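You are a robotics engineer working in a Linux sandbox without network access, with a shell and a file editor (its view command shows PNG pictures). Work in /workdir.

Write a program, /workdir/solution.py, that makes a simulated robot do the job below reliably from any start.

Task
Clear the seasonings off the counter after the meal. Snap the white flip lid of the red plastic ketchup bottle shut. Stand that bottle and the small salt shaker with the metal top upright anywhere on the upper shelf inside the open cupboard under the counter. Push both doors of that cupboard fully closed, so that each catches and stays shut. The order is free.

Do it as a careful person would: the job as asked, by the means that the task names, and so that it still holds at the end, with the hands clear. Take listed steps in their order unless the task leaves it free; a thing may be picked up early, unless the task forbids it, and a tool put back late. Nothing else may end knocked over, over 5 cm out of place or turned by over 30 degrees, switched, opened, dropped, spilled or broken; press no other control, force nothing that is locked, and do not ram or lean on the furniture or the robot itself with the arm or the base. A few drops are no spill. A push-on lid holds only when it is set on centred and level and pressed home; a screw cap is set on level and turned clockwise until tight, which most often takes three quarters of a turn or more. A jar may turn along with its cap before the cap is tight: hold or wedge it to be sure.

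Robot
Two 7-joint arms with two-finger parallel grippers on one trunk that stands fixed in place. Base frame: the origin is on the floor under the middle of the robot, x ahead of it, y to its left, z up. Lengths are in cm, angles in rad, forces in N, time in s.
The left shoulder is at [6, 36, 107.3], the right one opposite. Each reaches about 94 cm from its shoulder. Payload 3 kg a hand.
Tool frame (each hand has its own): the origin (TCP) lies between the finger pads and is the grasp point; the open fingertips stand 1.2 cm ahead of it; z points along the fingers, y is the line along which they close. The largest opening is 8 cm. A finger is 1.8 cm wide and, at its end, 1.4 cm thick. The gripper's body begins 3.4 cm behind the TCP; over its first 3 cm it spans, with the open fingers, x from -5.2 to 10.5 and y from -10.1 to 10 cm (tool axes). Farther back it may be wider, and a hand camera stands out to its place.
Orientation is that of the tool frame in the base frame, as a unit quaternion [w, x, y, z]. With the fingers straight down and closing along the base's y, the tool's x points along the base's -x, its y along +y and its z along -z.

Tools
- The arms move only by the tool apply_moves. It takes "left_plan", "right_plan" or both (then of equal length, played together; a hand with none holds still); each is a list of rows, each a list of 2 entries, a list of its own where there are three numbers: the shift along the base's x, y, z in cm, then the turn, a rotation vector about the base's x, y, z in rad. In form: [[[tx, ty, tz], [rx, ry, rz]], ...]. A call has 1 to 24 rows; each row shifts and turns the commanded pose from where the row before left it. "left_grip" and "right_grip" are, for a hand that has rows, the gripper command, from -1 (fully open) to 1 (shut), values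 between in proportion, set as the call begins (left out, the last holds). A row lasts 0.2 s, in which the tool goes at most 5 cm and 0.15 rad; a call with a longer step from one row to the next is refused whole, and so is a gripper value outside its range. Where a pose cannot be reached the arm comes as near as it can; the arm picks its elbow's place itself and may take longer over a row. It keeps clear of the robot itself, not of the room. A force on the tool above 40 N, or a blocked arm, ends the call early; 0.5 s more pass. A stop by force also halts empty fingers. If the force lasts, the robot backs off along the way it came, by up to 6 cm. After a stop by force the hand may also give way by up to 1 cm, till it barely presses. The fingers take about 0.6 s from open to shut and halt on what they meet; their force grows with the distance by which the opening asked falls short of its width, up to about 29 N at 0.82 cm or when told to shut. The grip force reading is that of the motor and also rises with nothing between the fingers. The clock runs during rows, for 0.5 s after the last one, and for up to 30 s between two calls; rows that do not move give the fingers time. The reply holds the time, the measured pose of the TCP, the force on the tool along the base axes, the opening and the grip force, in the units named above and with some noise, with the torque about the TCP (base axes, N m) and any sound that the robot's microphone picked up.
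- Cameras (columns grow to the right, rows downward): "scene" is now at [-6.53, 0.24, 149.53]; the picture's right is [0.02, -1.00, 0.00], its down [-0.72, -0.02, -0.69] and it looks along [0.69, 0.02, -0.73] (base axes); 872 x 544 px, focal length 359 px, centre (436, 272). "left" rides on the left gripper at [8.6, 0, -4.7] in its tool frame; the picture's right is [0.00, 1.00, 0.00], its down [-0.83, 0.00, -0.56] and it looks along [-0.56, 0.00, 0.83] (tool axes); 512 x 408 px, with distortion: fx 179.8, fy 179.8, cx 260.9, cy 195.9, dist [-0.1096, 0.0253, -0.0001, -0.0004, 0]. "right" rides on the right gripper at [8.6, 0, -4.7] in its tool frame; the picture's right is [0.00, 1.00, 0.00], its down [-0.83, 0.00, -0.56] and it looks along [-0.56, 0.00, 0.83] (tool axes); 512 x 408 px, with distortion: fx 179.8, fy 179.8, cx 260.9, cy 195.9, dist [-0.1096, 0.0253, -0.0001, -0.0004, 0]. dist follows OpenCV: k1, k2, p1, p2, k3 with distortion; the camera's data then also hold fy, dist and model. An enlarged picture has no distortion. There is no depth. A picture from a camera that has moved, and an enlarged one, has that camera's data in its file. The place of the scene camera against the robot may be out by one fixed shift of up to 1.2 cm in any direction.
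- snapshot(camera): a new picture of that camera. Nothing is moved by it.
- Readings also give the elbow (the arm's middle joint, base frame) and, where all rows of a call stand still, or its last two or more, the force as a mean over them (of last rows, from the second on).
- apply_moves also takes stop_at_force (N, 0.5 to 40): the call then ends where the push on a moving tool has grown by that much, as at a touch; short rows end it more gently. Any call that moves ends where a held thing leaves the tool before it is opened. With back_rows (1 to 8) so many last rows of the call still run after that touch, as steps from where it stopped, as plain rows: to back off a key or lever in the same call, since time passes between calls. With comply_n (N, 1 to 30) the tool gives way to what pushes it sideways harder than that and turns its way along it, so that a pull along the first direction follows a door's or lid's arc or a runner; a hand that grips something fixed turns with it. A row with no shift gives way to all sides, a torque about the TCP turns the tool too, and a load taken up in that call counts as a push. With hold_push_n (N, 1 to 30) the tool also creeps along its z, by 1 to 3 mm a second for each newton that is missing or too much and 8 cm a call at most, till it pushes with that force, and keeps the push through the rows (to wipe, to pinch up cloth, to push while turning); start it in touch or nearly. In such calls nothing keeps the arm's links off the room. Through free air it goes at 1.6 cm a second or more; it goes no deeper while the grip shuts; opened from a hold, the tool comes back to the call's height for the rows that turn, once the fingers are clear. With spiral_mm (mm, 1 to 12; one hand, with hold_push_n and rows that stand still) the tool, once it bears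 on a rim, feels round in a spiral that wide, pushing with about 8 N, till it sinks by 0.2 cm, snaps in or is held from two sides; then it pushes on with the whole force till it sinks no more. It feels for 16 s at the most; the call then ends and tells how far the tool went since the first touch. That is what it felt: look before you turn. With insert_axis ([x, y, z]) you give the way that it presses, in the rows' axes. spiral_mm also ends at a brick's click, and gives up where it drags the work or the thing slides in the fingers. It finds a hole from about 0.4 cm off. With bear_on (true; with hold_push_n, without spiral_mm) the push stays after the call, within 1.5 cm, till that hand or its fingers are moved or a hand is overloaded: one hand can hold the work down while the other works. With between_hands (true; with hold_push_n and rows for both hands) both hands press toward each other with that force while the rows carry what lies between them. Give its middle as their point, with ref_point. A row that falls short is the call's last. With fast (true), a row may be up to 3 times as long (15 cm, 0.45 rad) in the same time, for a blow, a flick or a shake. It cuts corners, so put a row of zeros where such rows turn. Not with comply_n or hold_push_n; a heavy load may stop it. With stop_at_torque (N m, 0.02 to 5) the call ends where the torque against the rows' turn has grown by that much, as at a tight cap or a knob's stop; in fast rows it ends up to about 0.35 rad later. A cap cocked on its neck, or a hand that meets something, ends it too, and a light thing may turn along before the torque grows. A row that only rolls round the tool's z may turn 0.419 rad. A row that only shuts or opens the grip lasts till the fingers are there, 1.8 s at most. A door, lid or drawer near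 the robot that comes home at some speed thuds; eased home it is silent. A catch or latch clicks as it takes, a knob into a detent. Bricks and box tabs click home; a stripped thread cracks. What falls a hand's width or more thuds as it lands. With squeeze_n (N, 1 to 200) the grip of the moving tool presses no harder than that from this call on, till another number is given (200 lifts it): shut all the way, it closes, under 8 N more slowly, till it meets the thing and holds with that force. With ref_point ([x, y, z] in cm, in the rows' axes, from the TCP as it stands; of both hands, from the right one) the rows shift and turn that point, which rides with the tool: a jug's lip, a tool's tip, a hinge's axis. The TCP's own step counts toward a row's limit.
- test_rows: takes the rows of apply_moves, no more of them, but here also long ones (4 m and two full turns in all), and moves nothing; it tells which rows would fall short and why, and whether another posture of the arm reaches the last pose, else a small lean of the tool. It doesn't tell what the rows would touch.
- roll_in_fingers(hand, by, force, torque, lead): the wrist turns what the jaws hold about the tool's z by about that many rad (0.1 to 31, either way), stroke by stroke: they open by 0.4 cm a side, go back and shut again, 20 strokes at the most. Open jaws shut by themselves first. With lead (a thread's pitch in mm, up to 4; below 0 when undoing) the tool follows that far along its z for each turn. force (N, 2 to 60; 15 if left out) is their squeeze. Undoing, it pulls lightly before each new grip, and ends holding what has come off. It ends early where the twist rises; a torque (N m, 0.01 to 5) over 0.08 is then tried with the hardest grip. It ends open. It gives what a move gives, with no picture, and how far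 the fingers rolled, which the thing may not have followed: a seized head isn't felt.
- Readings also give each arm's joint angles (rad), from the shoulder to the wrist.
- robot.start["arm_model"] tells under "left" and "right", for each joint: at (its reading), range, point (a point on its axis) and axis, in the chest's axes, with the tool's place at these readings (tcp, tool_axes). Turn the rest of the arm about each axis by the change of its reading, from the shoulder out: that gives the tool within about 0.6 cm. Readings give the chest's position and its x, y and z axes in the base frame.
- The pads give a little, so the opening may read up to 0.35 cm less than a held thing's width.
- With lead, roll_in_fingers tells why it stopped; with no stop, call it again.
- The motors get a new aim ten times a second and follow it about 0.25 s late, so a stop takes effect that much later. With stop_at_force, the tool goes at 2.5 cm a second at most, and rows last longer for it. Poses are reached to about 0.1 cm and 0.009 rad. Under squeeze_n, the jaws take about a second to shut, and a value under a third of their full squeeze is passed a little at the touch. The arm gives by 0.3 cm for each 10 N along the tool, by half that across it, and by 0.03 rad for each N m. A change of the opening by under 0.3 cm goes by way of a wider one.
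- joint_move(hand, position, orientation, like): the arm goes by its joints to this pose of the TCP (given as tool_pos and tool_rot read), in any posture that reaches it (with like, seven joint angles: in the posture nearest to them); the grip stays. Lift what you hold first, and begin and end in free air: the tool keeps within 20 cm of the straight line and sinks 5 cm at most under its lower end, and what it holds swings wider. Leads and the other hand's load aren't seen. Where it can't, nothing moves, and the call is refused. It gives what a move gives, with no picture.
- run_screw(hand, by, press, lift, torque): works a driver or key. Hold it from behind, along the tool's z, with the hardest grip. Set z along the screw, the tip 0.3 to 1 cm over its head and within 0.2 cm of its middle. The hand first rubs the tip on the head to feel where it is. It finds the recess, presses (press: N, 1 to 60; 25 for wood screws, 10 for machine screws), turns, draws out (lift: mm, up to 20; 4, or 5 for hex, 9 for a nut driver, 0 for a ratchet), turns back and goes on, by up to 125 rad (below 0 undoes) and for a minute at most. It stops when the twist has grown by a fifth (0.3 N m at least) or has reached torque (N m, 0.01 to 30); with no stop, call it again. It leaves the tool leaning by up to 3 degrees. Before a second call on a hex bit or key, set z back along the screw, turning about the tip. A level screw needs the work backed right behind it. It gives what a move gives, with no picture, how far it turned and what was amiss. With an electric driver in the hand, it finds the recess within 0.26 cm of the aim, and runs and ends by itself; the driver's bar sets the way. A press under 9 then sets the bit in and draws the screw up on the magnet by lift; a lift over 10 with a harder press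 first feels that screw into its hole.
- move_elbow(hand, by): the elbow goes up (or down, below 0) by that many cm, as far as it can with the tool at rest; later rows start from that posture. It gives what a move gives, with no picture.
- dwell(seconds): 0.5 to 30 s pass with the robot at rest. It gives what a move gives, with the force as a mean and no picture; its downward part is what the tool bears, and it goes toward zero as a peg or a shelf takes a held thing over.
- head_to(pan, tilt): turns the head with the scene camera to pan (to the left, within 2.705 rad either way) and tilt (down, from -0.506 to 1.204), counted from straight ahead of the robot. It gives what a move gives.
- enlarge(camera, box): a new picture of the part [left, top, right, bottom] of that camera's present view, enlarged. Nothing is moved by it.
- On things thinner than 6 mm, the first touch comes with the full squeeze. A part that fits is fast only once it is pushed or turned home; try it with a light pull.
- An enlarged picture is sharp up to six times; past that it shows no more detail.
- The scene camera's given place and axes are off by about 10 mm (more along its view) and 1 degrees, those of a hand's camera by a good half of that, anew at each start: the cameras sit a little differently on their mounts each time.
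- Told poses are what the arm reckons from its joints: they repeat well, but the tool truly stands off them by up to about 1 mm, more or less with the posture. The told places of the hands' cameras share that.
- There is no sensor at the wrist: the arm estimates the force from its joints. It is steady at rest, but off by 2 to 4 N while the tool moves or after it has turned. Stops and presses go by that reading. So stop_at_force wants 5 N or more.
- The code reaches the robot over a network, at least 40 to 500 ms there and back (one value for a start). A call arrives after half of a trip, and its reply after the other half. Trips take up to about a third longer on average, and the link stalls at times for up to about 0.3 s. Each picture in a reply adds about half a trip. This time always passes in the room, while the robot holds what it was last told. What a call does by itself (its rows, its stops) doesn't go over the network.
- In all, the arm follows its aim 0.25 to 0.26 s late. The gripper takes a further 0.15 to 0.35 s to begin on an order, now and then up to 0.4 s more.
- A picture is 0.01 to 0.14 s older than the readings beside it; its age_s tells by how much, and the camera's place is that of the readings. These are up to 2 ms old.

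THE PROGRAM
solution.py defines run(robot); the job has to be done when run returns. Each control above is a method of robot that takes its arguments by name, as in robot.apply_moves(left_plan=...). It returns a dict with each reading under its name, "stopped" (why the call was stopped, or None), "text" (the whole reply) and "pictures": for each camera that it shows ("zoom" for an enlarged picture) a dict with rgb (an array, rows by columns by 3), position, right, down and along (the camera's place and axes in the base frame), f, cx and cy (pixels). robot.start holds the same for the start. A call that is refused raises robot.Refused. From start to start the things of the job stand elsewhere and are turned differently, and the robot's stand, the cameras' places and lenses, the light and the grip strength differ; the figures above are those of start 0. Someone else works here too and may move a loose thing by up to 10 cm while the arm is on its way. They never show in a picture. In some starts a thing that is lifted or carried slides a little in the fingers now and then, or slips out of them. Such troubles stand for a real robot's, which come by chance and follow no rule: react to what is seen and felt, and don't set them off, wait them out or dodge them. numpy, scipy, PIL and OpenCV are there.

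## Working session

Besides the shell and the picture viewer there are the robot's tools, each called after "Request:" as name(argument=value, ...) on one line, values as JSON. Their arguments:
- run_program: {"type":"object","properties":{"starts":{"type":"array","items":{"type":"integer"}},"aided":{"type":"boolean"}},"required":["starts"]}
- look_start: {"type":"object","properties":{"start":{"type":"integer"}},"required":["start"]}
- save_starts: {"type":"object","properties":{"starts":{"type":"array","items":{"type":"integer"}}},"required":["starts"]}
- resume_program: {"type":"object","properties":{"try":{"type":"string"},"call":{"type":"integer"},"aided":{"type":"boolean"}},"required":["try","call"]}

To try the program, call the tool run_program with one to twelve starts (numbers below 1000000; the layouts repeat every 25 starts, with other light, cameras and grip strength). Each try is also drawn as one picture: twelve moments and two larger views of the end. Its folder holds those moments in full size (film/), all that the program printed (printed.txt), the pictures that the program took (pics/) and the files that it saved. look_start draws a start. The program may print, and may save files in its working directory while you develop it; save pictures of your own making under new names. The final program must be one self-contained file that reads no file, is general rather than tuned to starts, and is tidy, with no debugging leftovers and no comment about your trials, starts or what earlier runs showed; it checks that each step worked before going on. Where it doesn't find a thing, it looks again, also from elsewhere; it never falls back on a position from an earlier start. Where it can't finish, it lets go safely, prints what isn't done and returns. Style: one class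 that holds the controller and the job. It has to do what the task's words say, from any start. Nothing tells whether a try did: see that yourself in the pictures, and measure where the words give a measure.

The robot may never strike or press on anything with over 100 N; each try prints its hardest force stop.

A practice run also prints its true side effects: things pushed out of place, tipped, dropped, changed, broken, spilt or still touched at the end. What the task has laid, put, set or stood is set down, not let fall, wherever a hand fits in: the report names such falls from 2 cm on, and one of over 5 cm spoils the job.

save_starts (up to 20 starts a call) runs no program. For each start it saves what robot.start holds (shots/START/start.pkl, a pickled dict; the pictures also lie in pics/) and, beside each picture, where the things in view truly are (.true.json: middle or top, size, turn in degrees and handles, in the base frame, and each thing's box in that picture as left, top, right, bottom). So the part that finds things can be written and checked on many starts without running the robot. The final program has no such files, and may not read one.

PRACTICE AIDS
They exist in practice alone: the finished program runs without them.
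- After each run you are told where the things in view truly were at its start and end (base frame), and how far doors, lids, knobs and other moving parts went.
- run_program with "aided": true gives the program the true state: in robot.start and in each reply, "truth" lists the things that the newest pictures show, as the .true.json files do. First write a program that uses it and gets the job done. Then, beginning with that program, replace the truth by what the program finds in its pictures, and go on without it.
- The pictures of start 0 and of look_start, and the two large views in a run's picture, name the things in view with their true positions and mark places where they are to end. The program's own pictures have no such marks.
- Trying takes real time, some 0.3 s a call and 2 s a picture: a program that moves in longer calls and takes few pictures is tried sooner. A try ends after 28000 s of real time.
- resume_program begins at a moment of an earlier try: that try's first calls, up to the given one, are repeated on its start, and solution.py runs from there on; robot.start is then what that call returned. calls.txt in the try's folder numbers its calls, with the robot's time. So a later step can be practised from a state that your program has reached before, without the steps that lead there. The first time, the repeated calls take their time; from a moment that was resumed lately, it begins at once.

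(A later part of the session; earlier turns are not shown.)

```bash
cd /workdir && cat src/20_kitchen.py src/30_vision.py
```

```text
# ------------------------------------------------------------------ the kitchen and the things
# Kitchen frame: on the floor midway between the cupboard's hinges, x into the cupboard, y to the left.
COUNTER, COUNTER_EDGE, SHELF, SHELF_EDGE, INSIDE = 91.4, -3.8, 52.3, 3.5, 43.7
HINGE, DOOR_WIDTH, DOOR_THICK, DOOR_FOOT, DOOR_TOP = 45.55, 45.4, 1.9, 15.0, 87.3
# For each surface: its front edge, its half width, and the height and overhang allowed for what lies on it.
SURFACES = {COUNTER: (COUNTER_EDGE, 90, 4.0, 0.0), SHELF: (SHELF_EDGE, 41, 10.0, 2.5)}
# The room over each surface in which a thing not yet found may be, and the room that the doors may take up.
ROOM_OVER = {COUNTER: ((-6, 80), (-200, 100), (COUNTER, COUNTER + 26)), SHELF: ((0, 80), (-45, 45), (SHELF, COUNTER))}
DOOR_ROOM = ((-50, 80), (-52, 52), (0, 90))
DOORS = {"left door": 1, "right door": -1}
FURNITURE = (((COUNTER_EDGE, 80), (-200, 100), (88.1, COUNTER)), ((2, 12), (-45, 45), (85.5, 88.1)),
             ((SHELF_EDGE, 80), (-45, 45), (0, SHELF)), ((2, 80), (INSIDE, 100), (0, 88)),
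             ((2, 80), (-200, -INSIDE), (0, 88)), ((-4.5, 2), (-200, -50), (0, 88)),
             ((52, 80), (-200, 100), (COUNTER, 220)), ((35, 80), (-200, 100), (145, 220)),
             ((-200, 80), (110, 130), (0, 220)))

# For each thing: where the pads take it, what they measure there, and balls (height, radius) that cover it.
THINGS = {
    "bottle": SimpleNamespace(height=20.6, radius=4.1, thickness=4.9, grip_at=18.6, gaps=(3.0, 4.8),
                              pitches=(-0.2, 0.75), least_fit=0.12,
                              balls=((4.1, 4.3), (8, 4.3), (12, 4.3), (16, 2.8))),
    "shaker": SimpleNamespace(height=8.8, radius=2.1, thickness=3.9, grip_at=6.6, gaps=(2.8, 4.6),
                              pitches=(0.25, 1.2), least_fit=0.06,
                              balls=((2, 2.3), (5, 2.3)))}
CAP_RADIUS, LID_PIVOT, LID_THICK, LID_OPEN = 2.05, 19.7, 0.9, math.radians(100)
PITCH_STEP = 0.06
SHUT, HOLDING, OPEN = 0.0, 1.5, 8.0                             # shut fingers wider than HOLDING hold something
LIFT = 2.0                                                      # how high a thing is carried over a surface
OPEN_HAND = np.vstack([HAND_BALLS, finger_balls(OPEN)])
SHUT_HAND = np.vstack([HAND_BALLS, finger_balls(SHUT)])
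# Points round the shut fingers from their tips backward; the first four are the corners of the tips.
FINGER_POINTS = np.array([(0.9 * x, (1.4 + max(0.0, 0.4 - z) / 2) * y, z) for z in np.arange(1.2, -3, -0.3)
                          for x, y in ((1, 1), (1, -1), (-1, 1), (-1, -1), (1, 0), (-1, 0), (0, 1), (0, -1))])


def placed(frame, points):
    """Points given in a frame (x, y, yaw), in the base frame."""
    return np.asarray(points, float) @ rot_z(frame[2]).T + [frame[0], frame[1], 0]


def within(frame, points):
    """Points given in the base frame, in a frame (x, y, yaw)."""
    return (np.asarray(points, float) - [frame[0], frame[1], 0]) @ rot_z(frame[2])


def door_frame(kitchen, side, angle):
    """The frame on a door's hinge whose x is the way that the door is pushed shut."""
    return (*placed(kitchen, [0, side * HINGE, 0])[:2], kitchen[2] - side * angle)


def door_blocks(kitchen, side, angle):
    frame = door_frame(kitchen, side, angle)
    return [block(frame, (0, DOOR_THICK), (0, -side * DOOR_WIDTH), (DOOR_FOOT, DOOR_TOP)),
            block(frame, (-4.6, 0), (-side * 41.3, -side * 43.9), (68, 82.5))]


def thing_poses(name, rows, level, lying):
    """Feet and axes of a thing for rows of its middle's x and y and its yaw."""
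    kind, axes = THINGS[name], rot_z(rows[:, 2]) @ rot_y(np.pi / 2 * lying)
    middles = np.c_[rows[:, :2], np.full(len(rows), level + (kind.thickness if lying else kind.height) / 2)]
    return middles - axes[:, :, 2] * kind.height / 2, axes


def make_thing(name, row, level, lying=False, lid_open=False):
    """A thing on a level. The yaw in its row is the bearing of the lid's hinge, or of its top if it lies."""
    (foot,), (axes,) = thing_poses(name, np.array([row], float), level, lying)
    return SimpleNamespace(name=name, row=np.array(row), yaw=row[2], foot=foot, axes=axes, level=level, lying=lying,
                           lid_open=lid_open, vouched=False)


def thing_blocks(thing):
    kind, level = THINGS[thing.name], thing.level

    def post(radius, low, high):
        span = (-0.7 * radius, 0.7 * radius)
        return [block((*thing.row[:2], turned), span, span, (level + low, level + high - 0.2 * radius), 0.2 * radius)
                for turned in (0, np.pi / 4)]

    if thing.lying:
        return [block(thing.row, (-kind.height / 2, kind.height / 2), (-kind.radius, kind.radius),
                      (level, level + kind.thickness))]
    if thing.name == "shaker":
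        return post(2.1, 0, 6.5) + post(1.7, 6.5, 8.8)
    lid = block(thing.row, (2.2, 3.0), (-1.4, 1.4), (level + 20, level + 23.3), 0.6)
    body = block(thing.row, (-1, 1), (-2.6, 2.6), (level, level + 14), 1.5)
    return post(CAP_RADIUS, 15, 20.6) + [body] + [lid] * thing.lid_open


def loaded_hand(name, axes, slack=0.0):
    """The balls of a hand that holds the thing upright with these tool axes, or by some slack askew."""
    kind = THINGS[name]
    load = [(*(axes[2] * (height - kind.grip_at)), radius + slack * (1 - height / kind.grip_at))
            for height, radius in kind.balls]
    return np.vstack([HAND_BALLS, finger_balls(4.0), load])


def grip_style(pitch, flip):
    """A whole number for the way a hand holds a thing: its pitch in steps, and whether the camera is above."""
    return 2 * np.round(pitch / PITCH_STEP).astype(int) + (flip > 0.5)


def style_axes(azimuth, style):
    return tool_axes(azimuth, style // 2 * PITCH_STEP, style % 2 * np.pi)


def leading_point(axes, toward):
    """The place on the shut fingers' tips, from the TCP, that leads when they move in a direction."""
    corners = FINGER_POINTS[:4] @ axes.transpose(0, 2, 1)
    ahead = corners @ toward
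    weight = np.exp((ahead - ahead.max(1, keepdims=True)) / 0.3)
    point = (corners * weight[..., None]).sum(1) / weight.sum(1, keepdims=True)
    return point + np.outer(ahead.max(1) - point @ toward, toward)


def on_lid(bottle, angle, axes, off=0.0, reach=2.6):
    """TCP places at which the shut fingers stand off the back of the lid when it is open by angle."""
    back = heading(bottle.yaw)
    along, out = UP * math.sin(angle) - back * math.cos(angle), back * math.sin(angle) + UP * math.cos(angle)
    tcp = along * reach - leading_point(axes, -out)
    points = tcp[:, None] + FINGER_POINTS @ axes.transpose(0, 2, 1)
    beyond = np.hypot(points @ along - 2.0, points @ np.cross(along, out)) - CAP_RADIUS
    sunk = (-(points @ out) - 3 * np.maximum(beyond, 0)).max(1)
    return bottle.foot + back * 2.0 + UP * LID_PIVOT + tcp + np.outer(sunk + LID_THICK + off, out)


def on_door(kitchen, side, angle, radius, height, axes, inner, off=0.0):
    """TCP places at which the shut fingers stand off a door's outer or inner face."""
    frame = door_frame(kitchen, side, angle)
    sign = -1 if inner else 1
    toward = sign * heading(frame[2])
    spot = placed(frame, np.stack([np.full(len(radius), DOOR_THICK * inner), -side * radius, height], 1))
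    tcp = spot - leading_point(axes, toward)
    x, y, z = np.moveaxis(within(frame, tcp[:, None] + FINGER_POINTS @ axes.transpose(0, 2, 1)), 2, 0)
    beyond = np.maximum(np.maximum(-side * y - DOOR_WIDTH, z - DOOR_TOP), 0)
    return tcp - np.outer((sign * (x - DOOR_THICK * inner) - 3 * beyond).max(1) + off, toward)


# ------------------------------------------------------------------ pictures
def make_view(camera, picture, balls, fault):
    """A picture with its camera's data; balls (x, y, z, radius) cover the parts of the robot that may hide things."""
    u, _, vt = np.linalg.svd(np.array([picture["right"], picture["down"], picture["along"]], float).T)
    rgb = np.ascontiguousarray(picture["rgb"][..., :3])
    view = SimpleNamespace(camera=camera, picture=picture, balls=balls, rgb=rgb, size=np.array(rgb.shape[1::-1]),
                           told=(np.array(picture["position"], float), u @ vt), f=picture["f"], made={},
                           centre=np.array([picture["cx"], picture["cy"]]), bend=list(picture.get("dist", (0, 0)))[:2])
    remount(view, fault)
    rows, columns = np.mgrid[2:rgb.shape[0] + 2:4, 2:rgb.shape[1] + 2:4]
    ways = rays(view, np.stack([columns, rows], -1))
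    toward = balls[:, :3] - view.pos
    outside = (toward ** 2).sum(1) - balls[:, 3] ** 2
    hidden = (ways @ toward[outside > 4].T > np.sqrt(outside[outside > 4])).any(2)
    if camera in HANDS:
        hidden |= ways @ view.axes[:, 1] > 0.8 * (ways @ view.axes[:, 2])
    view.clear = cv2.resize(1 - hidden.astype(np.float32), None, fx=4, fy=4)[:rgb.shape[0], :rgb.shape[1]]
    return view


def remount(view, fault):
    """Corrects the place of a view's camera by a shift and a turn in the camera's own axes."""
    pos, axes = view.told
    view.pos, view.axes = pos + axes @ fault[:3], axes @ Rotation.from_rotvec(fault[3:]).as_matrix()


def project(view, points):
    """The pixels of points; those behind the camera land far outside the picture."""
    local = (np.asarray(points, np.float32) - view.pos.astype(np.float32)) @ view.axes.astype(np.float32)
    flat = local[..., :2] / np.maximum(local[..., 2:], 1e-2)
    if any(view.bend):
        r2 = np.minimum((flat ** 2).sum(-1, keepdims=True), 9)
        flat = flat * (1 + r2 * (view.bend[0] + view.bend[1] * r2))
    return (flat * view.f + view.centre).astype(np.float32)


def rays(view, pixels):
    flat = bent = (np.asarray(pixels, float) - view.centre) / view.f
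    for _ in range(20 if any(view.bend) else 0):
        r2 = (flat ** 2).sum(-1, keepdims=True)
        flat = (flat + bent / (1 + r2 * (view.bend[0] + view.bend[1] * r2))) / 2
    return unit(np.concatenate([flat, np.ones(flat.shape[:-1] + (1,))], -1)) @ view.axes.T


def on_level(view, points, level):
    """Where the lines of sight through the points meet a level plane."""
    way = points - view.pos
    return view.pos + way * ((level - view.pos[2]) / np.minimum(way[..., 2:], -1e-3))


def sample(image, pixels):
    """The image's values at any array of pixels; zero outside."""
    flat = np.clip(pixels.reshape(-1, 2), -9, 9999).astype(np.float32)
    padded = np.resize(flat, (len(flat) // 1024 + 1, 1024, 2))
    values = cv2.remap(image, padded, None, cv2.INTER_LINEAR, borderMode=cv2.BORDER_CONSTANT)
    return values.reshape((-1,) + image.shape[2:])[:len(flat)].reshape(pixels.shape[:-1] + image.shape[2:])


def layer(view, make, *options):
    """An image derived from a view, made once."""
    if (make, options) not in view.made:
        view.made[make, options] = make(view, *options)
    return view.made[make, options]


def tones(view, blur):
    """Brightness and two colour axes on a log scale, so that steps in them do not depend on the light."""
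    red, green, blue = np.log(cv2.GaussianBlur(view.rgb.astype(np.float32), (0, 0), blur) + 12).transpose(2, 0, 1)
    return np.dstack([(red + green + blue) / 3, red - green, (red + green) / 2 - blue])


def slopes(view, blur):
    """The structure tensor (xx, xy, yy) of the tones, scaled to the height of a step."""
    across, down = (cv2.Sobel(layer(view, tones, blur), cv2.CV_32F, *order) * (np.hypot(blur, 0.8) * 2.5 / 8)
                    for order in ((1, 0), (0, 1)))
    return np.dstack([(across * across).sum(2), (across * down).sum(2), (down * down).sum(2)])


def edge_nearness(view, width):
    """For twelve directions, how near each pixel is to an edge that runs that way, less what is usual there."""
    xx, xy, yy = cv2.GaussianBlur(layer(view, slopes, 1.0), (0, 0), 1.0).transpose(2, 0, 1)
    strength, normal = np.sqrt(np.hypot(xx - yy, 2 * xy)), np.arctan2(2 * xy, xx - yy) / 2
    edges = cv2.Canny(*((1000 * strength * f(normal)).astype(np.int16) for f in (np.cos, np.sin)), 60, 110, L2gradient=True)
    maps = []
    for direction in np.arange(12) * np.pi / 12:
        along = (edges > 0) & (np.abs(np.cos(normal - direction)) < 0.2)
        near = np.exp(-0.5 * (cv2.distanceTransform(np.uint8(~along), cv2.DIST_L2, 3) / width) ** 2)
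        maps.append((near - cv2.blur(near, (int(12 * width) | 1,) * 2)) * view.clear)
    return np.stack(maps)


def near_edges(view, points, tangents):
    """A tolerant measure of how well the picture shows edges through the points along the tangents."""
    maps = layer(view, edge_nearness, view.f * (0.014 if view.camera in HANDS else 0.016))
    pixels = project(view, points)
    way = project(view, points + tangents) - pixels
    direction = np.round(np.arctan2(way[..., 1], way[..., 0]) * 12 / np.pi).astype(int) % 12
    index = np.clip(pixels, 0, view.size - 1).astype(int)
    return maps[direction, index[..., 1], index[..., 0]] * np.all(np.abs(pixels - index) < 1, -1)


def on_edges(view, points, tangents, blur):
    """How clearly (0 to 1) the picture shows edges exactly through the points along the tangents."""
    pixels = project(view, points)
    way = project(view, points + 0.2 * tangents) - pixels
    x, y = np.moveaxis(way / (np.linalg.norm(way, axis=-1, keepdims=True) + 1e-6), -1, 0)
    xx, xy, yy = np.moveaxis(sample(layer(view, slopes, blur), pixels), -1, 0)
    across, along = (np.sqrt(np.maximum(v, 0)) for v in (xx * y * y - 2 * xy * x * y + yy * x * x,
                                                       xx * x * x + 2 * xy * x * y + yy * y * y))
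    step = np.maximum(across - 1.5 * along, 0)
    return step / (step + 0.2) * sample(view.clear, pixels)


def climb(rate, start, spread, rng, rounds=8, count=160):
    """The values near start that rate best, and their rating (cross-entropy search)."""
    best, spread = np.array(start, float), np.array(spread, float)
    for _ in range(rounds):
        trials = best + spread * np.vstack([np.zeros(len(best)), rng.normal(size=(count, len(best)))])
        ratings = rate(trials)
        order = np.argsort(-ratings)
        best, spread = trials[order[0]], 0.4 * spread + 0.5 * trials[order[:count // 10]].std(0)
    return best, ratings[order[0]]


def lattice(frame, xs, ys, level):
    """Points in rows and columns on a level plane, given in a frame."""
    return placed(frame, np.stack([*np.meshgrid(xs, ys, indexing="ij"), np.full((len(xs), len(ys)), level)], -1))


def find_pads(views):
    """The pixels of the open fingers' black pads, which stay dark in all these views of one hand; None if unsure."""
    brightest = cv2.GaussianBlur(np.max([view.rgb.mean(2) for view in views], 0), (0, 0), 0.7)
    found = []
    for pad in PADS:
        u, v = project(views[0], views[0].pos + views[0].axes @ pad).astype(int)
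        area = brightest[v - 45:v + 46, u - 55:u + 56]
        dark = np.uint8(area < 0.6 * np.percentile(area, 3) + 0.4 * np.percentile(area, 40))
        count, _, stats, middles = cv2.connectedComponentsWithStats(cv2.morphologyEx(dark, cv2.MORPH_OPEN, np.ones((7, 7))))
        blobs = [n for n in range(1, count) if 600 < stats[n, 4] < 2600 and stats[n, 2:4].max() < 66]
        if len(blobs) != 1:
            return None
        found.append(middles[blobs[0]] + [u - 55, v - 45])
    return np.array(found)


def match_grain(views, kitchen):
    """Pairs of views and their pixels that show the same grain on the counter."""
    half, slack = 20, 28
    spots = lattice(kitchen, np.arange(-7, 45, 0.1), np.arange(-40, 40, 0.1), COUNTER)
    grains, shown, pairs = [], [], []
    for view in views:
        pixels = project(view, spots)
        flat = sample(layer(view, tones, 0.5)[..., 0], pixels)
        grains.append(np.clip(cv2.GaussianBlur(flat, (0, 0), 1) - cv2.GaussianBlur(flat, (0, 0), 4), -0.04, 0.04))
        shown.append(cv2.erode(sample(view.clear, pixels), np.ones((2 * half, 2 * half))) > 0.9)
    middles = (range(half + slack, size - half - slack, 40) for size in spots.shape[:2])
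    for (i, j), u, v in itertools.product(itertools.combinations(range(len(views)), 2), *middles):
        if shown[i][u, v] and shown[j][u, v] and np.linalg.norm(views[i].pos - views[j].pos) > 3:
            patch, area = (grains[n][u - r:u + r + 1, v - r:v + r + 1] for n, r in ((i, half), (j, half + slack)))
            match = cv2.matchTemplate(area, patch, cv2.TM_CCOEFF_NORMED)
            _, best, _, (b, a) = cv2.minMaxLoc(match)
            if best > max(0.4, 1.4 * cv2.circle(match, (b, a), 5, 0, -1).max()):
                pairs.append((i, j, *project(views[i], spots[u, v]),
                              *project(views[j], spots[u + a - slack, v + b - slack])))
    pairs = np.reshape(pairs, (-1, 6))
    return pairs[:, :2].astype(int), pairs[:, 2:].reshape(-1, 2, 2)


def calibrate(views, kitchen):
    """How each hand's camera sits off its told place, from the counter's grain and the pads in its views."""
    which, pixels = match_grain(views, kitchen)
    hands = sorted({view.camera for view in views})
    wide = [[view for view in views if view.camera == hand and view.bend[0]] for hand in hands]
    pads = [find_pads(some) for some in wide]
    usual = np.tile([0.5, 0.5, 1, 0.01, 0.01, 0.01], len(hands))

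    def misses(faults, tolerance):
        points, off = np.zeros((len(which), 2, 3)), []
        for n, view in enumerate(views):
            remount(view, faults.reshape(-1, 6)[hands.index(view.camera)])
            points[which == n] = on_level(view, view.pos + rays(view, pixels[which == n]), COUNTER)
        for (view, *_), found in zip(wide, pads):
            if found is not None:
                toward = PADS @ view.told[1].T + view.told[0] - view.pos
                off.append(np.cross(rays(view, found), toward).ravel() / 0.08)
        apart = np.diff(points[..., :2], axis=1).ravel()
        apart *= tolerance / np.hypot(tolerance, apart) / 0.1 * np.sqrt(60 / max(len(which), 60))
        return np.concatenate([apart, *off, faults / usual])

    faults = 0 * usual
    for tolerance in (1.0, 0.2):
        faults = least_squares(misses, faults, x_scale=usual, args=(tolerance,)).x
    return dict(zip(hands, faults.reshape(-1, 6)))


# ------------------------------------------------------------------ seeing the cupboard
def in_frames(frames, points):
    """Points (or rows of them) given in many frames (rows of x, y, yaw), in the base frame."""
    return points @ rot_z(frames[:, 2]).transpose(0, 2, 1) + frames[:, None] * [1, 1, 0]


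def under_counter(view, frames, points):
    """Whether the counter hides the points (one row for each kitchen frame)."""
    inward = heading(frames[:, 2])[:, None]
    depths = [((on_level(view, points, level) - frames[:, None]) * inward).sum(2) for level in (COUNTER, 88.1)]
    return (np.maximum(*depths) > COUNTER_EDGE - 0.3) & (view.pos[2] > COUNTER)


def rate_counter_edge(views, frames, measure, span=90):
    along = np.arange(-span, span + 1, 3.0)
    points = in_frames(frames, np.stack([np.full(len(along), COUNTER_EDGE), along, np.full(len(along), COUNTER)], 1))
    return sum(measure(view, points, heading(frames[:, 2] + np.pi / 2)[:, None]).sum(1) for view in views)


def rate_door(views, frames, side, angles, measure, depths):
    """How well the views show a door's top, free and bottom edges, taken at these depths behind its face."""
    out, up = np.arange(3, DOOR_WIDTH, 3.0), np.arange(DOOR_FOOT + 3, DOOR_TOP, 6.0)
    outline = np.array([(-side * r, DOOR_TOP, 1, 0, 0) for r in out] + [(-side * r, DOOR_FOOT, 1, 0, 1) for r in out[::3]]
                       + [(-side * DOOR_WIDTH, z, 0, 1, 0) for z in up])
    doors = np.c_[in_frames(frames, np.array([[0, side * HINGE, 0]]))[:, 0, :2], frames[:, 2] - side * angles]
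    tangents = in_frames(doors * [0, 0, 1], np.c_[np.zeros(len(outline)), outline[:, 2:4]])
    total = np.zeros(len(frames))
    for depth in depths:
        points = in_frames(doors, np.c_[np.full(len(outline), depth), outline[:, :2]])
        for view in views:
            shown = ~under_counter(view, frames, points)
            if len(depths) > 1:
                facing = (((view.pos - points[:, 0]) * heading(doors[:, 2])).sum(1) > 0) == (depth > 0)
                end_on = ((view.pos - points[:, -1]) * tangents[:, 0]).sum(1) * side < 0
                shown &= facing[:, None] | (outline[:, 1] == DOOR_TOP) | (end_on[:, None] & (outline[:, 3] == 1))
            total += (measure(view, points, tangents) * shown).sum(1)
    return total


def find_cupboard(views, rng):
    """A rough kitchen frame and the doors' angles from any views of them; None if nothing fits clearly."""
    def rate(rows):
        return (rate_counter_edge(views, rows[:, :3], near_edges)
                + sum(rate_door(views, rows[:, :3], side, rows[:, column], near_edges, [1.0])
                      for column, side in ((3, 1), (4, -1))))

    yaws, distances = np.radians(np.arange(-120, 121, 1.5)), np.arange(25, 125, 1.5)
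    yaw, distance = grid(yaws, distances)
    lines = np.c_[heading(yaw)[:, :2] * distance[:, None], yaw]
    rating = rate_counter_edge(views, lines, near_edges).reshape(len(yaws), -1)
    peaks = np.flatnonzero(rating == ndimage.maximum_filter(rating, 5))
    found = []
    for line in lines[peaks[np.argsort(-rating.flat[peaks])[:5]]]:
        shifts, angles = np.arange(-80, 81, 2.0), np.radians(np.arange(3, 109, 3))
        frames = line + np.outer(shifts, heading(line[2] + np.pi / 2))
        left, right = (rate_door(views, np.repeat(frames, len(angles), 0), side, np.tile(angles, len(shifts)),
                                 near_edges, [1.0]).reshape(len(shifts), -1) for side in (1, -1))
        i = np.argmax(left.max(1) + right.max(1))
        start = [*frames[i], angles[left[i].argmax()], angles[right[i].argmax()]]
        found.append(climb(rate, start, [1, 1, 0.015, 0.03, 0.03], rng, 5))
    best, rating = max(found, key=lambda pair: pair[1])
    rival = max([other for row, other in found if np.linalg.norm(row[:2] - best[:2]) > 8], default=0)
    return best if rating > max(85, 1.15 * rival) else None


def fit_cupboard(views, start, spread, rng):
    """The kitchen frame and the doors' angles near start that fit the views' edges exactly."""
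    for blur, scale in ((2.5, 1.0), (1.0, 0.35)):
        def measure(view, points, tangents, blur=blur):
            return on_edges(view, points, tangents, blur)

        def rate(rows, measure=measure):
            return (rate_counter_edge(views, rows[:, :3], measure)
                    + sum(rate_door(views, rows[:, :3], side, rows[:, column], measure, [0, DOOR_THICK])
                          for column, side in ((3, 1), (4, -1))))

        start, _ = climb(rate, start, np.multiply(spread, scale), rng, 8, 300)
    return start


def find_door(views, kitchen, side):
    """How far a door stands open; None if no open door shows clearly."""
    def rate(angles, measure, depths):
        return rate_door(views, np.tile(kitchen, (len(angles), 1)), side, angles, measure, depths)

    angles = np.radians(np.arange(9, 112.0))
    angles = angles[np.argmax(rate(angles, near_edges, [1.0]))] + np.radians(np.arange(-4, 4, 0.2))
    rating = rate(angles, lambda *edges: on_edges(*edges, 1.0), [0, DOOR_THICK])
    return angles[np.argmax(rating)] if rating.max() > 20 else None
```

```bash
cd /workdir && cat src/34_things.py src/36_clutter.py src/40_job.py
```

```text
# ------------------------------------------------------------------ seeing the things
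def make_shape(profile, rims, step, cores=()):
    """An upright shape. Rows of its profile and rims hold height, two half widths and roundness (2 for an ellipse);
    a rim's row also tells whether it is a top (1), a bottom (-1) or a band. Its cores (height and three half
    axes) are ellipsoids inside the thing, which hide what lies behind them."""
    profile = np.array(profile, float)
    z = np.arange(profile[0, 0] + step / 2, profile[-1, 0], step)
    below, here, above = (np.stack([np.interp(z + off, profile[:, 0], column) for column in profile.T], 1)
                          for off in (-0.05, 0, 0.05))
    return SimpleNamespace(sides=np.c_[here[:, :3], (above - below)[:, 1:3] / 0.1, here[:, 3]], rims=rims, cores=cores)


def make_cylinder(radius, low, high, rims, cores=()):
    return make_shape([(z, radius, radius, 2) for z in (low, high)],
                      [(z, r, r, 2, end) for z, r, end in rims], min(0.7, (high - low) / 2), cores)


BOTTLE_BODY = make_shape([(0.3, 2.35, 3.85, 1.55), (1, 2.43, 3.95, 1.55), (4.7, 2.43, 3.97, 1.55),
                          (7.3, 2.15, 3.55, 1.55), (10.3, 2.45, 3.97, 1.55), (12.6, 2.45, 3.97, 1.55),
                          (14, 2.22, 3.5, 1.6), (15, 1.98, 2.98, 1.7), (16, 1.9, 2.47, 1.8), (17.4, 1.7, 1.75, 2)],
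                         [(0.2, 2.27, 3.78, 1.55, -1)], 0.9,
                         [(19.2, 2.1, 2.1, 1.3), (11.8, 2.3, 3.75, 4)])
BOTTLE_CAP = make_cylinder(1.95, 18.05, 19.5, [(18.05, 1.95, -1), (19.5, 1.95, 1)], [(14.5, 1.9, 2.9, 3.5)])
BOTTLE_LID = make_cylinder(1.93, -0.1, 0.85, [(-0.1, 1.93, -1), (0.85, 1.93, 1)])
SHAKER_BODY = make_cylinder(1.8, 0.2, 5.2, [(0.1, 1.78, -1), (3.25, 1.6, 0), (5.2, 1.6, 1)], [(7.5, 1.7, 1.7, 1.3)])
SHAKER_CAP = make_cylinder(1.6, 6.8, 8.1, [(6.8, 1.58, -1), (7.95, 1.58, 1), (8.65, 0.85, 1)])
SHAPES = {"bottle": (BOTTLE_BODY, BOTTLE_CAP), "shaker": (SHAKER_BODY, SHAKER_CAP)}


def section(a, b, normal, roundness):
    """The point at which a section with half widths a and b faces that way, and how far out it lies."""
    cos, sin = a * np.cos(normal), b * np.sin(normal)
    reach = (np.abs(cos) ** roundness + np.abs(sin) ** roundness) ** (1 / roundness)
    return (a * np.sign(cos) * (np.abs(cos) / reach) ** (roundness - 1),
            b * np.sign(sin) * (np.abs(sin) / reach) ** (roundness - 1), reach)


def outline(view, shape, origins, axes):
    """Points, tangents and outward directions of a shape's edges in each pose, and which of them face the view."""
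    eye = np.einsum("nji,nj->ni", axes, view.pos - origins)[:, None]
    away, toward = np.hypot(eye[..., 0], eye[..., 1]), bearing(eye)
    z, a, b, slope_a, slope_b, roundness = np.repeat(shape.sides, 2, 0).T
    side = np.tile([1, -1], len(shape.sides))
    normal = toward + side * np.pi / 2
    for _ in range(2):
        slope = slope_a * np.cos(normal) ** 2 + slope_b * np.sin(normal) ** 2
        cos = (section(a, b, normal, roundness)[2] + slope * (eye[..., 2] - z)) / away
        normal = toward + side * np.arccos(np.clip(cos, -1, 1))
    points = np.stack([*section(a, b, normal, roundness)[:2], z + 0 * normal], -1)
    outward = heading(normal) - slope[..., None] * UP
    parts = [(points, unit(np.cross(outward, points - eye)), outward, np.abs(cos) < 0.9)]
    for z, a, b, roundness, end in shape.rims:
        normal = toward + np.linspace(-np.pi, np.pi, int(5 * (a + b)), endpoint=False)
        x, y, reach = section(a, b, normal, roundness)
        shown = (away * np.cos(normal - toward) > reach) | (end * (eye[..., 2] - z) > 0)
        parts.append((np.stack([x, y, z + 0 * x], -1), heading(normal + np.pi / 2), heading(normal) + end * UP, shown))
    points, tangents, outward, shown = (np.concatenate(part, 1) for part in zip(*parts))
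    for height, *size in shape.cores:
        start, sight = (points - height * UP) / size, unit((eye - points) / size)
        ahead = -(start * sight).sum(2)
        shown &= (ahead < 0) | ((start ** 2).sum(2) - ahead ** 2 > 1)
    across = unit(np.cross(tangents, points - eye))
    outward, back = across * np.sign((across * outward).sum(2, keepdims=True)), axes.transpose(0, 2, 1)
    return origins[:, None] + points @ back, tangents @ back, outward @ back, shown


def redness(view, blur):
    return np.clip((layer(view, tones, blur)[..., 1] - 0.5) / 0.3, 0, 1) * view.clear


def contrast(view, blur):
    """How much more the brightness varies about each pixel than in its surroundings."""
    bright = layer(view, tones, 0.5)[..., 0]
    spread = cv2.GaussianBlur(bright ** 2, (0, 0), blur) - cv2.GaussianBlur(bright, (0, 0), blur) ** 2
    spread = np.minimum(np.sqrt(np.abs(spread)) / 0.15, 1)
    return (spread - cv2.blur(spread, (int(20 * blur),) * 2)) * view.clear


def blur_for(view, size, place):
    """The blur in pixels that stands for a size at that place, in coarse steps."""
    return max(0.8, 1.3 ** round(math.log(size * view.f / np.linalg.norm(place - view.pos), 1.3)))


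def rate_shape(views, shape, origins, axes, detail):
    """The evidence in the views for a shape in each pose, and the number of its points that they can show."""
    evidence, count = np.zeros((2, len(origins)))
    for view in views:
        points, tangents, outward, shown = outline(view, shape, origins, axes)
        blur = blur_for(view, detail, np.median(points[:, 0], 0))
        step = max(0.5, 3 * detail)
        fit = on_edges(view, points, tangents, blur) - on_edges(view, points + step * outward, tangents, blur) / 2
        if shape is BOTTLE_BODY:
            inner, outer = (sample(layer(view, redness, blur), project(view, points + off * outward)) for off in (-step, step))
            fit = (fit + inner - outer) / 2
        weight = shown * sample(view.clear, project(view, points))
        evidence += (fit * shown - 0.1 * weight).sum(1)
        count += weight.sum(1)
    return evidence, count


def rate_thing(name, views, rows, level, lying, detail):
    poses = thing_poses(name, rows, level, lying)
    return sum(np.array(rate_shape(views, shape, *poses, detail)) for shape in SHAPES[name])


def fit_thing(thing, views, rng, pull=0.0):
    """The thing in the pose near its own that fits the views best, with the evidence for it; pull holds it back."""
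    def rate(rows, detail):
        return rate_thing(thing.name, views, rows, thing.level, thing.lying, detail)

    row, turning = thing.row, 0.3 if thing.lying else 0.8 * (thing.name == "bottle")
    for detail, spread in ((0.1, 0.25),) if pull else ((0.25, 0.4), (0.1, 0.15)):
        row, _ = climb(lambda rows, detail=detail: rate(rows, detail)[0] - pull * (rows - thing.row) ** 2 @ [1, 1, 10],
                       row, spread * np.array([1, 1, turning]), rng, 4, 60)
    fitted = make_thing(thing.name, row, thing.level, thing.lying)
    (fitted.evidence,), (count,) = rate(row[None], 0.1)
    fitted.fit = fitted.evidence / max(count, 30)
    return fitted


def find_thing(name, views, places, lying, rng):
    """The thing, standing or lying at one of the places, in the pose that fits the views best."""
    red, level = name == "bottle", places[0, 2]
    yaws = np.arange(0, 2 * np.pi, 0.2) if lying else np.arange(4 if red else 1) * np.pi / 4
    heights = np.array([1.5, 6, 12, 14, 16] if red else [1, 5, 7.5, 8.5])
    images = [layer(view, redness if red else contrast, blur_for(view, 0.6, places.mean(0))) for view in views]

    def salience(rows):
        feet, axes = thing_poses(name, rows, level, lying)
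        marks = feet[:, None] + axes[:, None, :, 2] * heights[:, None]
        return sum(sample(image, project(view, marks)).sum(1) for image, view in zip(images, views))

    rows = np.c_[np.tile(places[:, :2], (len(yaws), 1)), np.repeat(yaws, len(places))]
    rows = rows[np.argsort(-np.concatenate([salience(part) for part in np.split(rows, len(yaws))]))[:2500]]
    rating, found = rate_thing(name, views, rows, level, lying, 0.3)[0], []
    for _ in range(4):
        row = rows[np.argmax(rating)]
        rating[np.linalg.norm(rows - row, axis=1) < 2] = -np.inf
        found.append(fit_thing(make_thing(name, row, level, lying), views, rng))
    return max(found, key=lambda thing: thing.evidence)


def find_lid(bottle, views):
    """The standing bottle with its yaw toward the lid's hinge, and with whether the lid stands open."""
    yaws, angles = grid(bottle.yaw + np.array([0, np.pi]), np.radians([0, 30, 50, 70, 85, 100]))
    lid = rot_z(yaws) @ rot_y(angles)
    middles = bottle.foot + rot_z(yaws) @ [2, 0, LID_PIVOT] - 2 * lid[:, :, 0]
    best = np.argmax(rate_shape(views, BOTTLE_LID, middles, lid, 0.15)[0])
    return make_thing("bottle", [*bottle.row[:2], yaws[best]], bottle.level, lid_open=bool(angles[best]))


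def find_lean(thing, views, azimuth, rng):
    """The foot of a thing that rests on its level, held from an azimuth, and how far it leans that way."""
    kind = THINGS[thing.name]

    def poses(rows):
        axes = rot_z(azimuth) @ rot_y(rows[:, 0]) @ rot_z(thing.yaw - azimuth + rows[:, 3])
        feet = thing.foot + np.c_[rows[:, 1:3], 0 * rows[:, 0]] @ rot_z(azimuth).T - kind.grip_at * axes[:, :, 2]
        feet[:, 2] = thing.level + 0.8 * kind.radius * np.abs(np.sin(rows[:, 0]))
        return feet, axes

    def rate(rows, detail):
        return sum(np.array(rate_shape(views, shape, *poses(rows), detail)) for shape in SHAPES[thing.name])

    lean, ahead = grid(np.arange(-0.7, 0.71, 0.035), np.arange(-2, 2.1, 0.4))
    rows = np.stack([lean, ahead, 0 * lean, 0 * lean], 1)
    row = rows[np.argmax(rate(rows, 0.25)[0])]
    for detail, spread in ((0.25, 1.0), (0.1, 0.4)):
        row, _ = climb(lambda rows, detail=detail: rate(rows, detail)[0], row,
                       spread * np.array([0.03, 0.3, 0.3, 0.15]), rng, 4, 60)
    (evidence,), (count,) = rate(row[None], 0.1)
    if evidence < kind.least_fit * max(count, 30):
        raise RuntimeError(f"the {thing.name} is not seen in the fingers")
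    return poses(row[None])[0][0], row[0]


def likeness(before, after, thing):
    """How alike (1 at most) a held thing's edges are in two pictures of the hand's camera."""
    points = np.vstack([outline(after, shape, thing.foot[None], thing.axes[None])[0][0] for shape in SHAPES[thing.name]])
    region = np.zeros(after.clear.shape, np.uint8)
    cv2.fillConvexPoly(region, cv2.convexHull(np.clip(project(after, points), -999, 999).astype(np.int32)), 1)
    region = (cv2.dilate(region, np.ones((15, 15))) > 0) & (after.clear > 0.5)
    fields = []
    for view in (before, after):
        xx, xy, yy = layer(view, slopes, 1.0)[region].T
        fields.append((np.stack([xx - yy, 2 * xy]) / (np.hypot(xx - yy, 2 * xy) + 0.08 ** 2)).ravel())
    return np.corrcoef(fields)[0, 1]


# ------------------------------------------------------------------ seeing what else is in the way
def in_sight(eyes, points, screens):
    """Whether the lines from the points to the eyes pass the screens (blocks) by."""
    lines = points[..., None, :] + (eyes - points)[..., None, :] * np.linspace(0, 1, 20)[:, None] ** 1.5
    return distance_to(screens, lines.reshape(-1, 20, 3).astype(np.float32), np.zeros(20)).reshape(lines.shape[:-2]) > 0.7


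def bare_surface(view, spots, screens):
    """Which spots (in rows from a front edge inward) a view shows, and which of them it shows bare."""
    pixels = project(view, spots)
    shown = ndimage.minimum_filter((sample(view.clear, pixels) > 0.9) & in_sight(view.pos, spots, screens), 5)
    flat = cv2.medianBlur(sample(layer(view, tones, 0.8), pixels), 5)
    inward, across = (ndimage.gaussian_filter(flat, (1.3, 1.3, 0), order) for order in ((1, 0, 0), (0, 1, 0)))
    middle = shown & (np.linalg.norm(spots - spots.mean(1, keepdims=True), axis=2) < 32)
    for values in (flat, inward):
        values -= np.ma.median(np.ma.masked_where(np.dstack([~middle] * 3), values), 1).filled(0)[:, None]
    shown &= middle.sum(1, keepdims=True) > 30
    even = ((inward ** 2 + across ** 2).sum(2) < 0.035 ** 2) & (((flat / [0.45, 0.15, 0.2]) ** 2).sum(2) < 1)
    reached = ndimage.grey_opening(even | ~shown, 7)
    for row in range(1, len(reached)):
        reached[row] &= ndimage.maximum_filter1d(reached[row - 1], 3)
    return shown, shown & reached


def find_clutter(views, kitchen, level, screens, things):
    """A function for the distance from all places on the counter or the shelf that the views do not show bare."""
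    edge, width, height, overhang = SURFACES[level]
    spots = lattice(kitchen, np.arange(edge + 1.5, 52, 0.5), np.arange(-width, width, 0.5), level)
    screens = screens + [b for thing in things for b in thing_blocks(thing)]
    shown, bare = np.sum([bare_surface(view, spots, screens) for view in views], 0)
    taken = bare <= 0.4 * shown
    for thing in things:
        taken &= np.linalg.norm(spots - thing.foot, axis=2) > THINGS[thing.name].radius + np.where(shown > 1, 3.5, 9)
    apart = np.float32(ndimage.distance_transform_edt(~np.pad(ndimage.grey_opening(taken, 4), 40)) / 2 - overhang)
    corner, axes = np.float32(spots[0, 0]), np.float32(rot_z(kitchen[2]))

    def distances(points):
        x, y, z = np.moveaxis((points - corner) @ axes, -1, 0)
        across = apart.flat[np.ravel_multi_index([(2 * v + 40.5).astype(int) for v in (x, y)], apart.shape, mode="clip")]
        return np.hypot(np.maximum(across, 0), np.maximum(np.abs(z - height / 2) - height / 2, 0))

    return distances


# ------------------------------------------------------------------ the job
class Job:
    """The controller and the job. A step that goes wrong raises RuntimeError and is tried anew."""

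    def __init__(self, robot):
        self.robot, self.now = robot, robot.start
        self.rng = np.random.default_rng(0)
        self.mount = {}                 # hand: how its camera sits off the told place
        self.kitchen = None             # the kitchen's frame
        self.door = {}                  # door: how far it is open
        self.clutter = {}               # level: a block for whatever else is on it
        self.where = {}                 # name: a thing whose pose is known
        self.lost = {}                  # name: a thing that has to be looked for, as it was last known
        self.load = dict.fromkeys(HANDS)
        self.doubted = set()            # doors that may not be where they were left
        self.parked = set()
        self.surveyed = self.clicked = self.snapped = False

    # ---------------------------------------------------------- readings and plain moves
    def joints(self, hand):
        return np.array(self.now[hand + "_joint angles"])

    def pose(self, hand):
        axes = Rotation.from_quat(np.roll(self.now[hand + "_tool_rot"], -1)).as_matrix()
        return np.array(self.now[hand + "_tool_pos"]), axes

    def gap(self, hand):
        return self.now[hand + "_finger_gap"]

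    def command(self, control, **arguments):
        self.now = getattr(self.robot, control)(**arguments)
        self.clicked |= "click" in str(self.now.get("heard"))
        return self.now["stopped"]

    def grip(self, hand, opening):
        if abs(self.gap(hand) - opening) > 0.2:
            self.command("apply_moves", **{hand + "_plan": [[[0, 0, 0], [0, 0, 0]]], hand + "_grip": 1 - opening / 4})

    def let_go(self, hand):
        """Opens the fingers a little, so that what they held can settle between them, and then fully."""
        self.grip(hand, min(self.gap(hand) + 0.9, OPEN))
        self.grip(hand, OPEN)

    def lead(self, hand, poses, pace=1.5, **options):
        """Leads the tool straight from pose to pose, by pace cm a row. Tells whether something stopped it."""
        rows, (pos, axes) = [], self.pose(hand)
        for next_pos, next_axes in poses:
            shift, twist = next_pos - pos, Rotation.from_matrix(next_axes @ axes.T).as_rotvec()
            count = int(max(np.linalg.norm(shift) / pace, np.linalg.norm(twist) / 0.06)) + 1
            rows += [[(shift / count).tolist(), (twist / count).tolist()]] * count
            pos, axes = next_pos, next_axes
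        self.parked.discard(hand)
        for first in range(0, len(rows), 24):
            if self.command("apply_moves", **{hand + "_plan": rows[first:first + 24]}, **options):
                return True
        return False

    def slide(self, hand, poses, pace=1.5):
        """Leads the tool through free air, and checks that it arrives."""
        if self.lead(hand, poses, pace) or np.linalg.norm(self.pose(hand)[0] - poses[-1][0]) > 0.8:
            raise RuntimeError(f"the {hand} hand did not arrive ({self.now['stopped']})")

    def swing_arm(self, hand, q, splits=2):
        pos, axes = tool_poses(hand, q)
        try:
            stopped = self.command("joint_move", hand=hand, position=pos[0].tolist(), like=q.tolist(),
                                   orientation=np.roll(Rotation.from_matrix(axes[0]).as_quat(), 1).tolist())
        except self.robot.Refused as refusal:
            if not splits:
                raise RuntimeError(f"the {hand} arm refused a move ({refusal})") from None
            self.swing_arm(hand, (self.joints(hand) + q) / 2, splits - 1)
            self.swing_arm(hand, q, splits - 1)
        else:
            if stopped:
                raise RuntimeError(f"the {hand} arm was stopped ({stopped})")

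    def follow(self, hand, route):
        self.parked.discard(hand)
        for a, b in zip(route, route[1:]):
            for q in np.linspace(a, b, int(np.abs(b - a).max() / (0.6 if self.load[hand] else 1.0)) + 2)[1:]:
                self.swing_arm(hand, q)
                if self.load[hand]:
                    self.check_hold(hand)

    # ---------------------------------------------------------- planning
    def blocks(self, hand=None, without=(), door=None):
        """All that an arm has to keep clear of; with no hand named, the other arm is left out."""
        blocks = OWN_BLOCKS + [block(self.kitchen, *spans) for spans in FURNITURE] + list(self.clutter.values())
        for name, angle in {**self.door, **(door or {})}.items():
            if name not in without:
                blocks += door_blocks(self.kitchen, DOORS[name], angle)
        for name, thing in self.where.items():
            if name not in without:
                blocks += thing_blocks(thing)
        blocks += [block(self.kitchen, *ROOM_OVER[thing.level]) for name, thing in self.lost.items() if name not in without]
        if hand:
            blocks += self.arm_blocks(OTHER[hand], np.vstack([OPEN_HAND, self.hand_balls(OTHER[hand])]), 3)
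        return blocks

    def arm_blocks(self, hand, tool_balls, pad):
        centres, radii = arm_balls(hand, self.joints(hand), tool_balls)
        return [[*centre, 0, 0, 0, 0, radius + pad] for centre, radius in zip(centres[0], radii)]

    def hand_balls(self, hand):
        if self.load[hand]:
            return self.load[hand].balls
        return np.vstack([HAND_BALLS, finger_balls(self.gap(hand))])

    def go_to_any(self, hand, goals, merits):
        """Takes the arm to the best of the goal postures that a route leads to, and tells which that is."""
        start, load = self.joints(hand), self.load[hand]
        blocks, balls = self.blocks(hand), self.hand_balls(hand)
        worth = np.where(clearance(hand, goals, blocks, balls) > 0, merits, -np.inf)
        worth -= 0.25 * np.linalg.norm(goals - start, axis=1)
        for _ in range(min(6, np.isfinite(worth).sum())):
            best = int(np.argmax(worth))
            route = find_route(hand, start, goals[best], blocks, balls, self.rng, load and load.up)
            if route:
                self.follow(hand, route)
                return best
            worth = worth - 1.5 * (np.linalg.norm(goals - goals[best], axis=1) < 0.8)
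            worth[best] = -np.inf
        raise RuntimeError(f"no route for the {hand} arm")

    def park(self, hand):
        """Folds an empty arm up, away from the work."""
        if hand in self.parked or self.load[hand]:
            return
        q1, q2, q4 = grid(np.linspace(-1.6, 1.6, 17), [-0.7, -0.4], [1.6, 2.0])
        q = np.stack([q1, q2, 0 * q1, q4, 0 * q1, np.full(len(q1), 1.5), np.zeros(len(q1))], 1)
        tool = tool_poses(hand, q)[0]
        away = np.linalg.norm(tool - placed(self.kitchen, [-10, 0, 110]), axis=1)
        apart = np.linalg.norm(tool - SHOULDER[OTHER[hand]], axis=1)
        room = np.minimum(clearance(hand, q, self.blocks(hand), OPEN_HAND), 6)
        self.go_to_any(hand, q, room + np.minimum(away, 75) / 8 + np.minimum(apart, 80) / 8)
        self.parked.add(hand)

    def ways_from_here(self, hand, pos, axes, balls, least, bonus=0.0):
        """The free ones, best first, of the candidate rows of poses that lead on from where the tool is."""
        plan = SimpleNamespace(pos=pos, axes=axes, scenes=[(self.blocks(hand), balls)] * pos.shape[1], key=0,
                               bonus=np.zeros(len(pos)) + bonus)
        return strokes(hand, plan, least, start=self.joints(hand))

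    def best_ways(self, make_plan, low, high, hands=HANDS):
        """The better hand for a stroke, and its ways to make it; None if neither hand can."""
        found = {hand: search(hand, make_plan, low, high, self.rng) for hand in hands}
        merit = {hand: ways.merit[0] - 0.4 * (hand in self.parked) for hand, ways in found.items() if len(ways.q)}
        hand = max(merit, key=merit.get, default=None)
        return hand, found.get(hand)

    def begin(self, hand, ways, opening):
        """Takes a hand to the start of one of its strokes, and gives that stroke."""
        self.park(OTHER[hand])
        self.grip(hand, opening)
        return picked(ways, self.go_to_any(hand, ways.q[:, 0], ways.merit))
```

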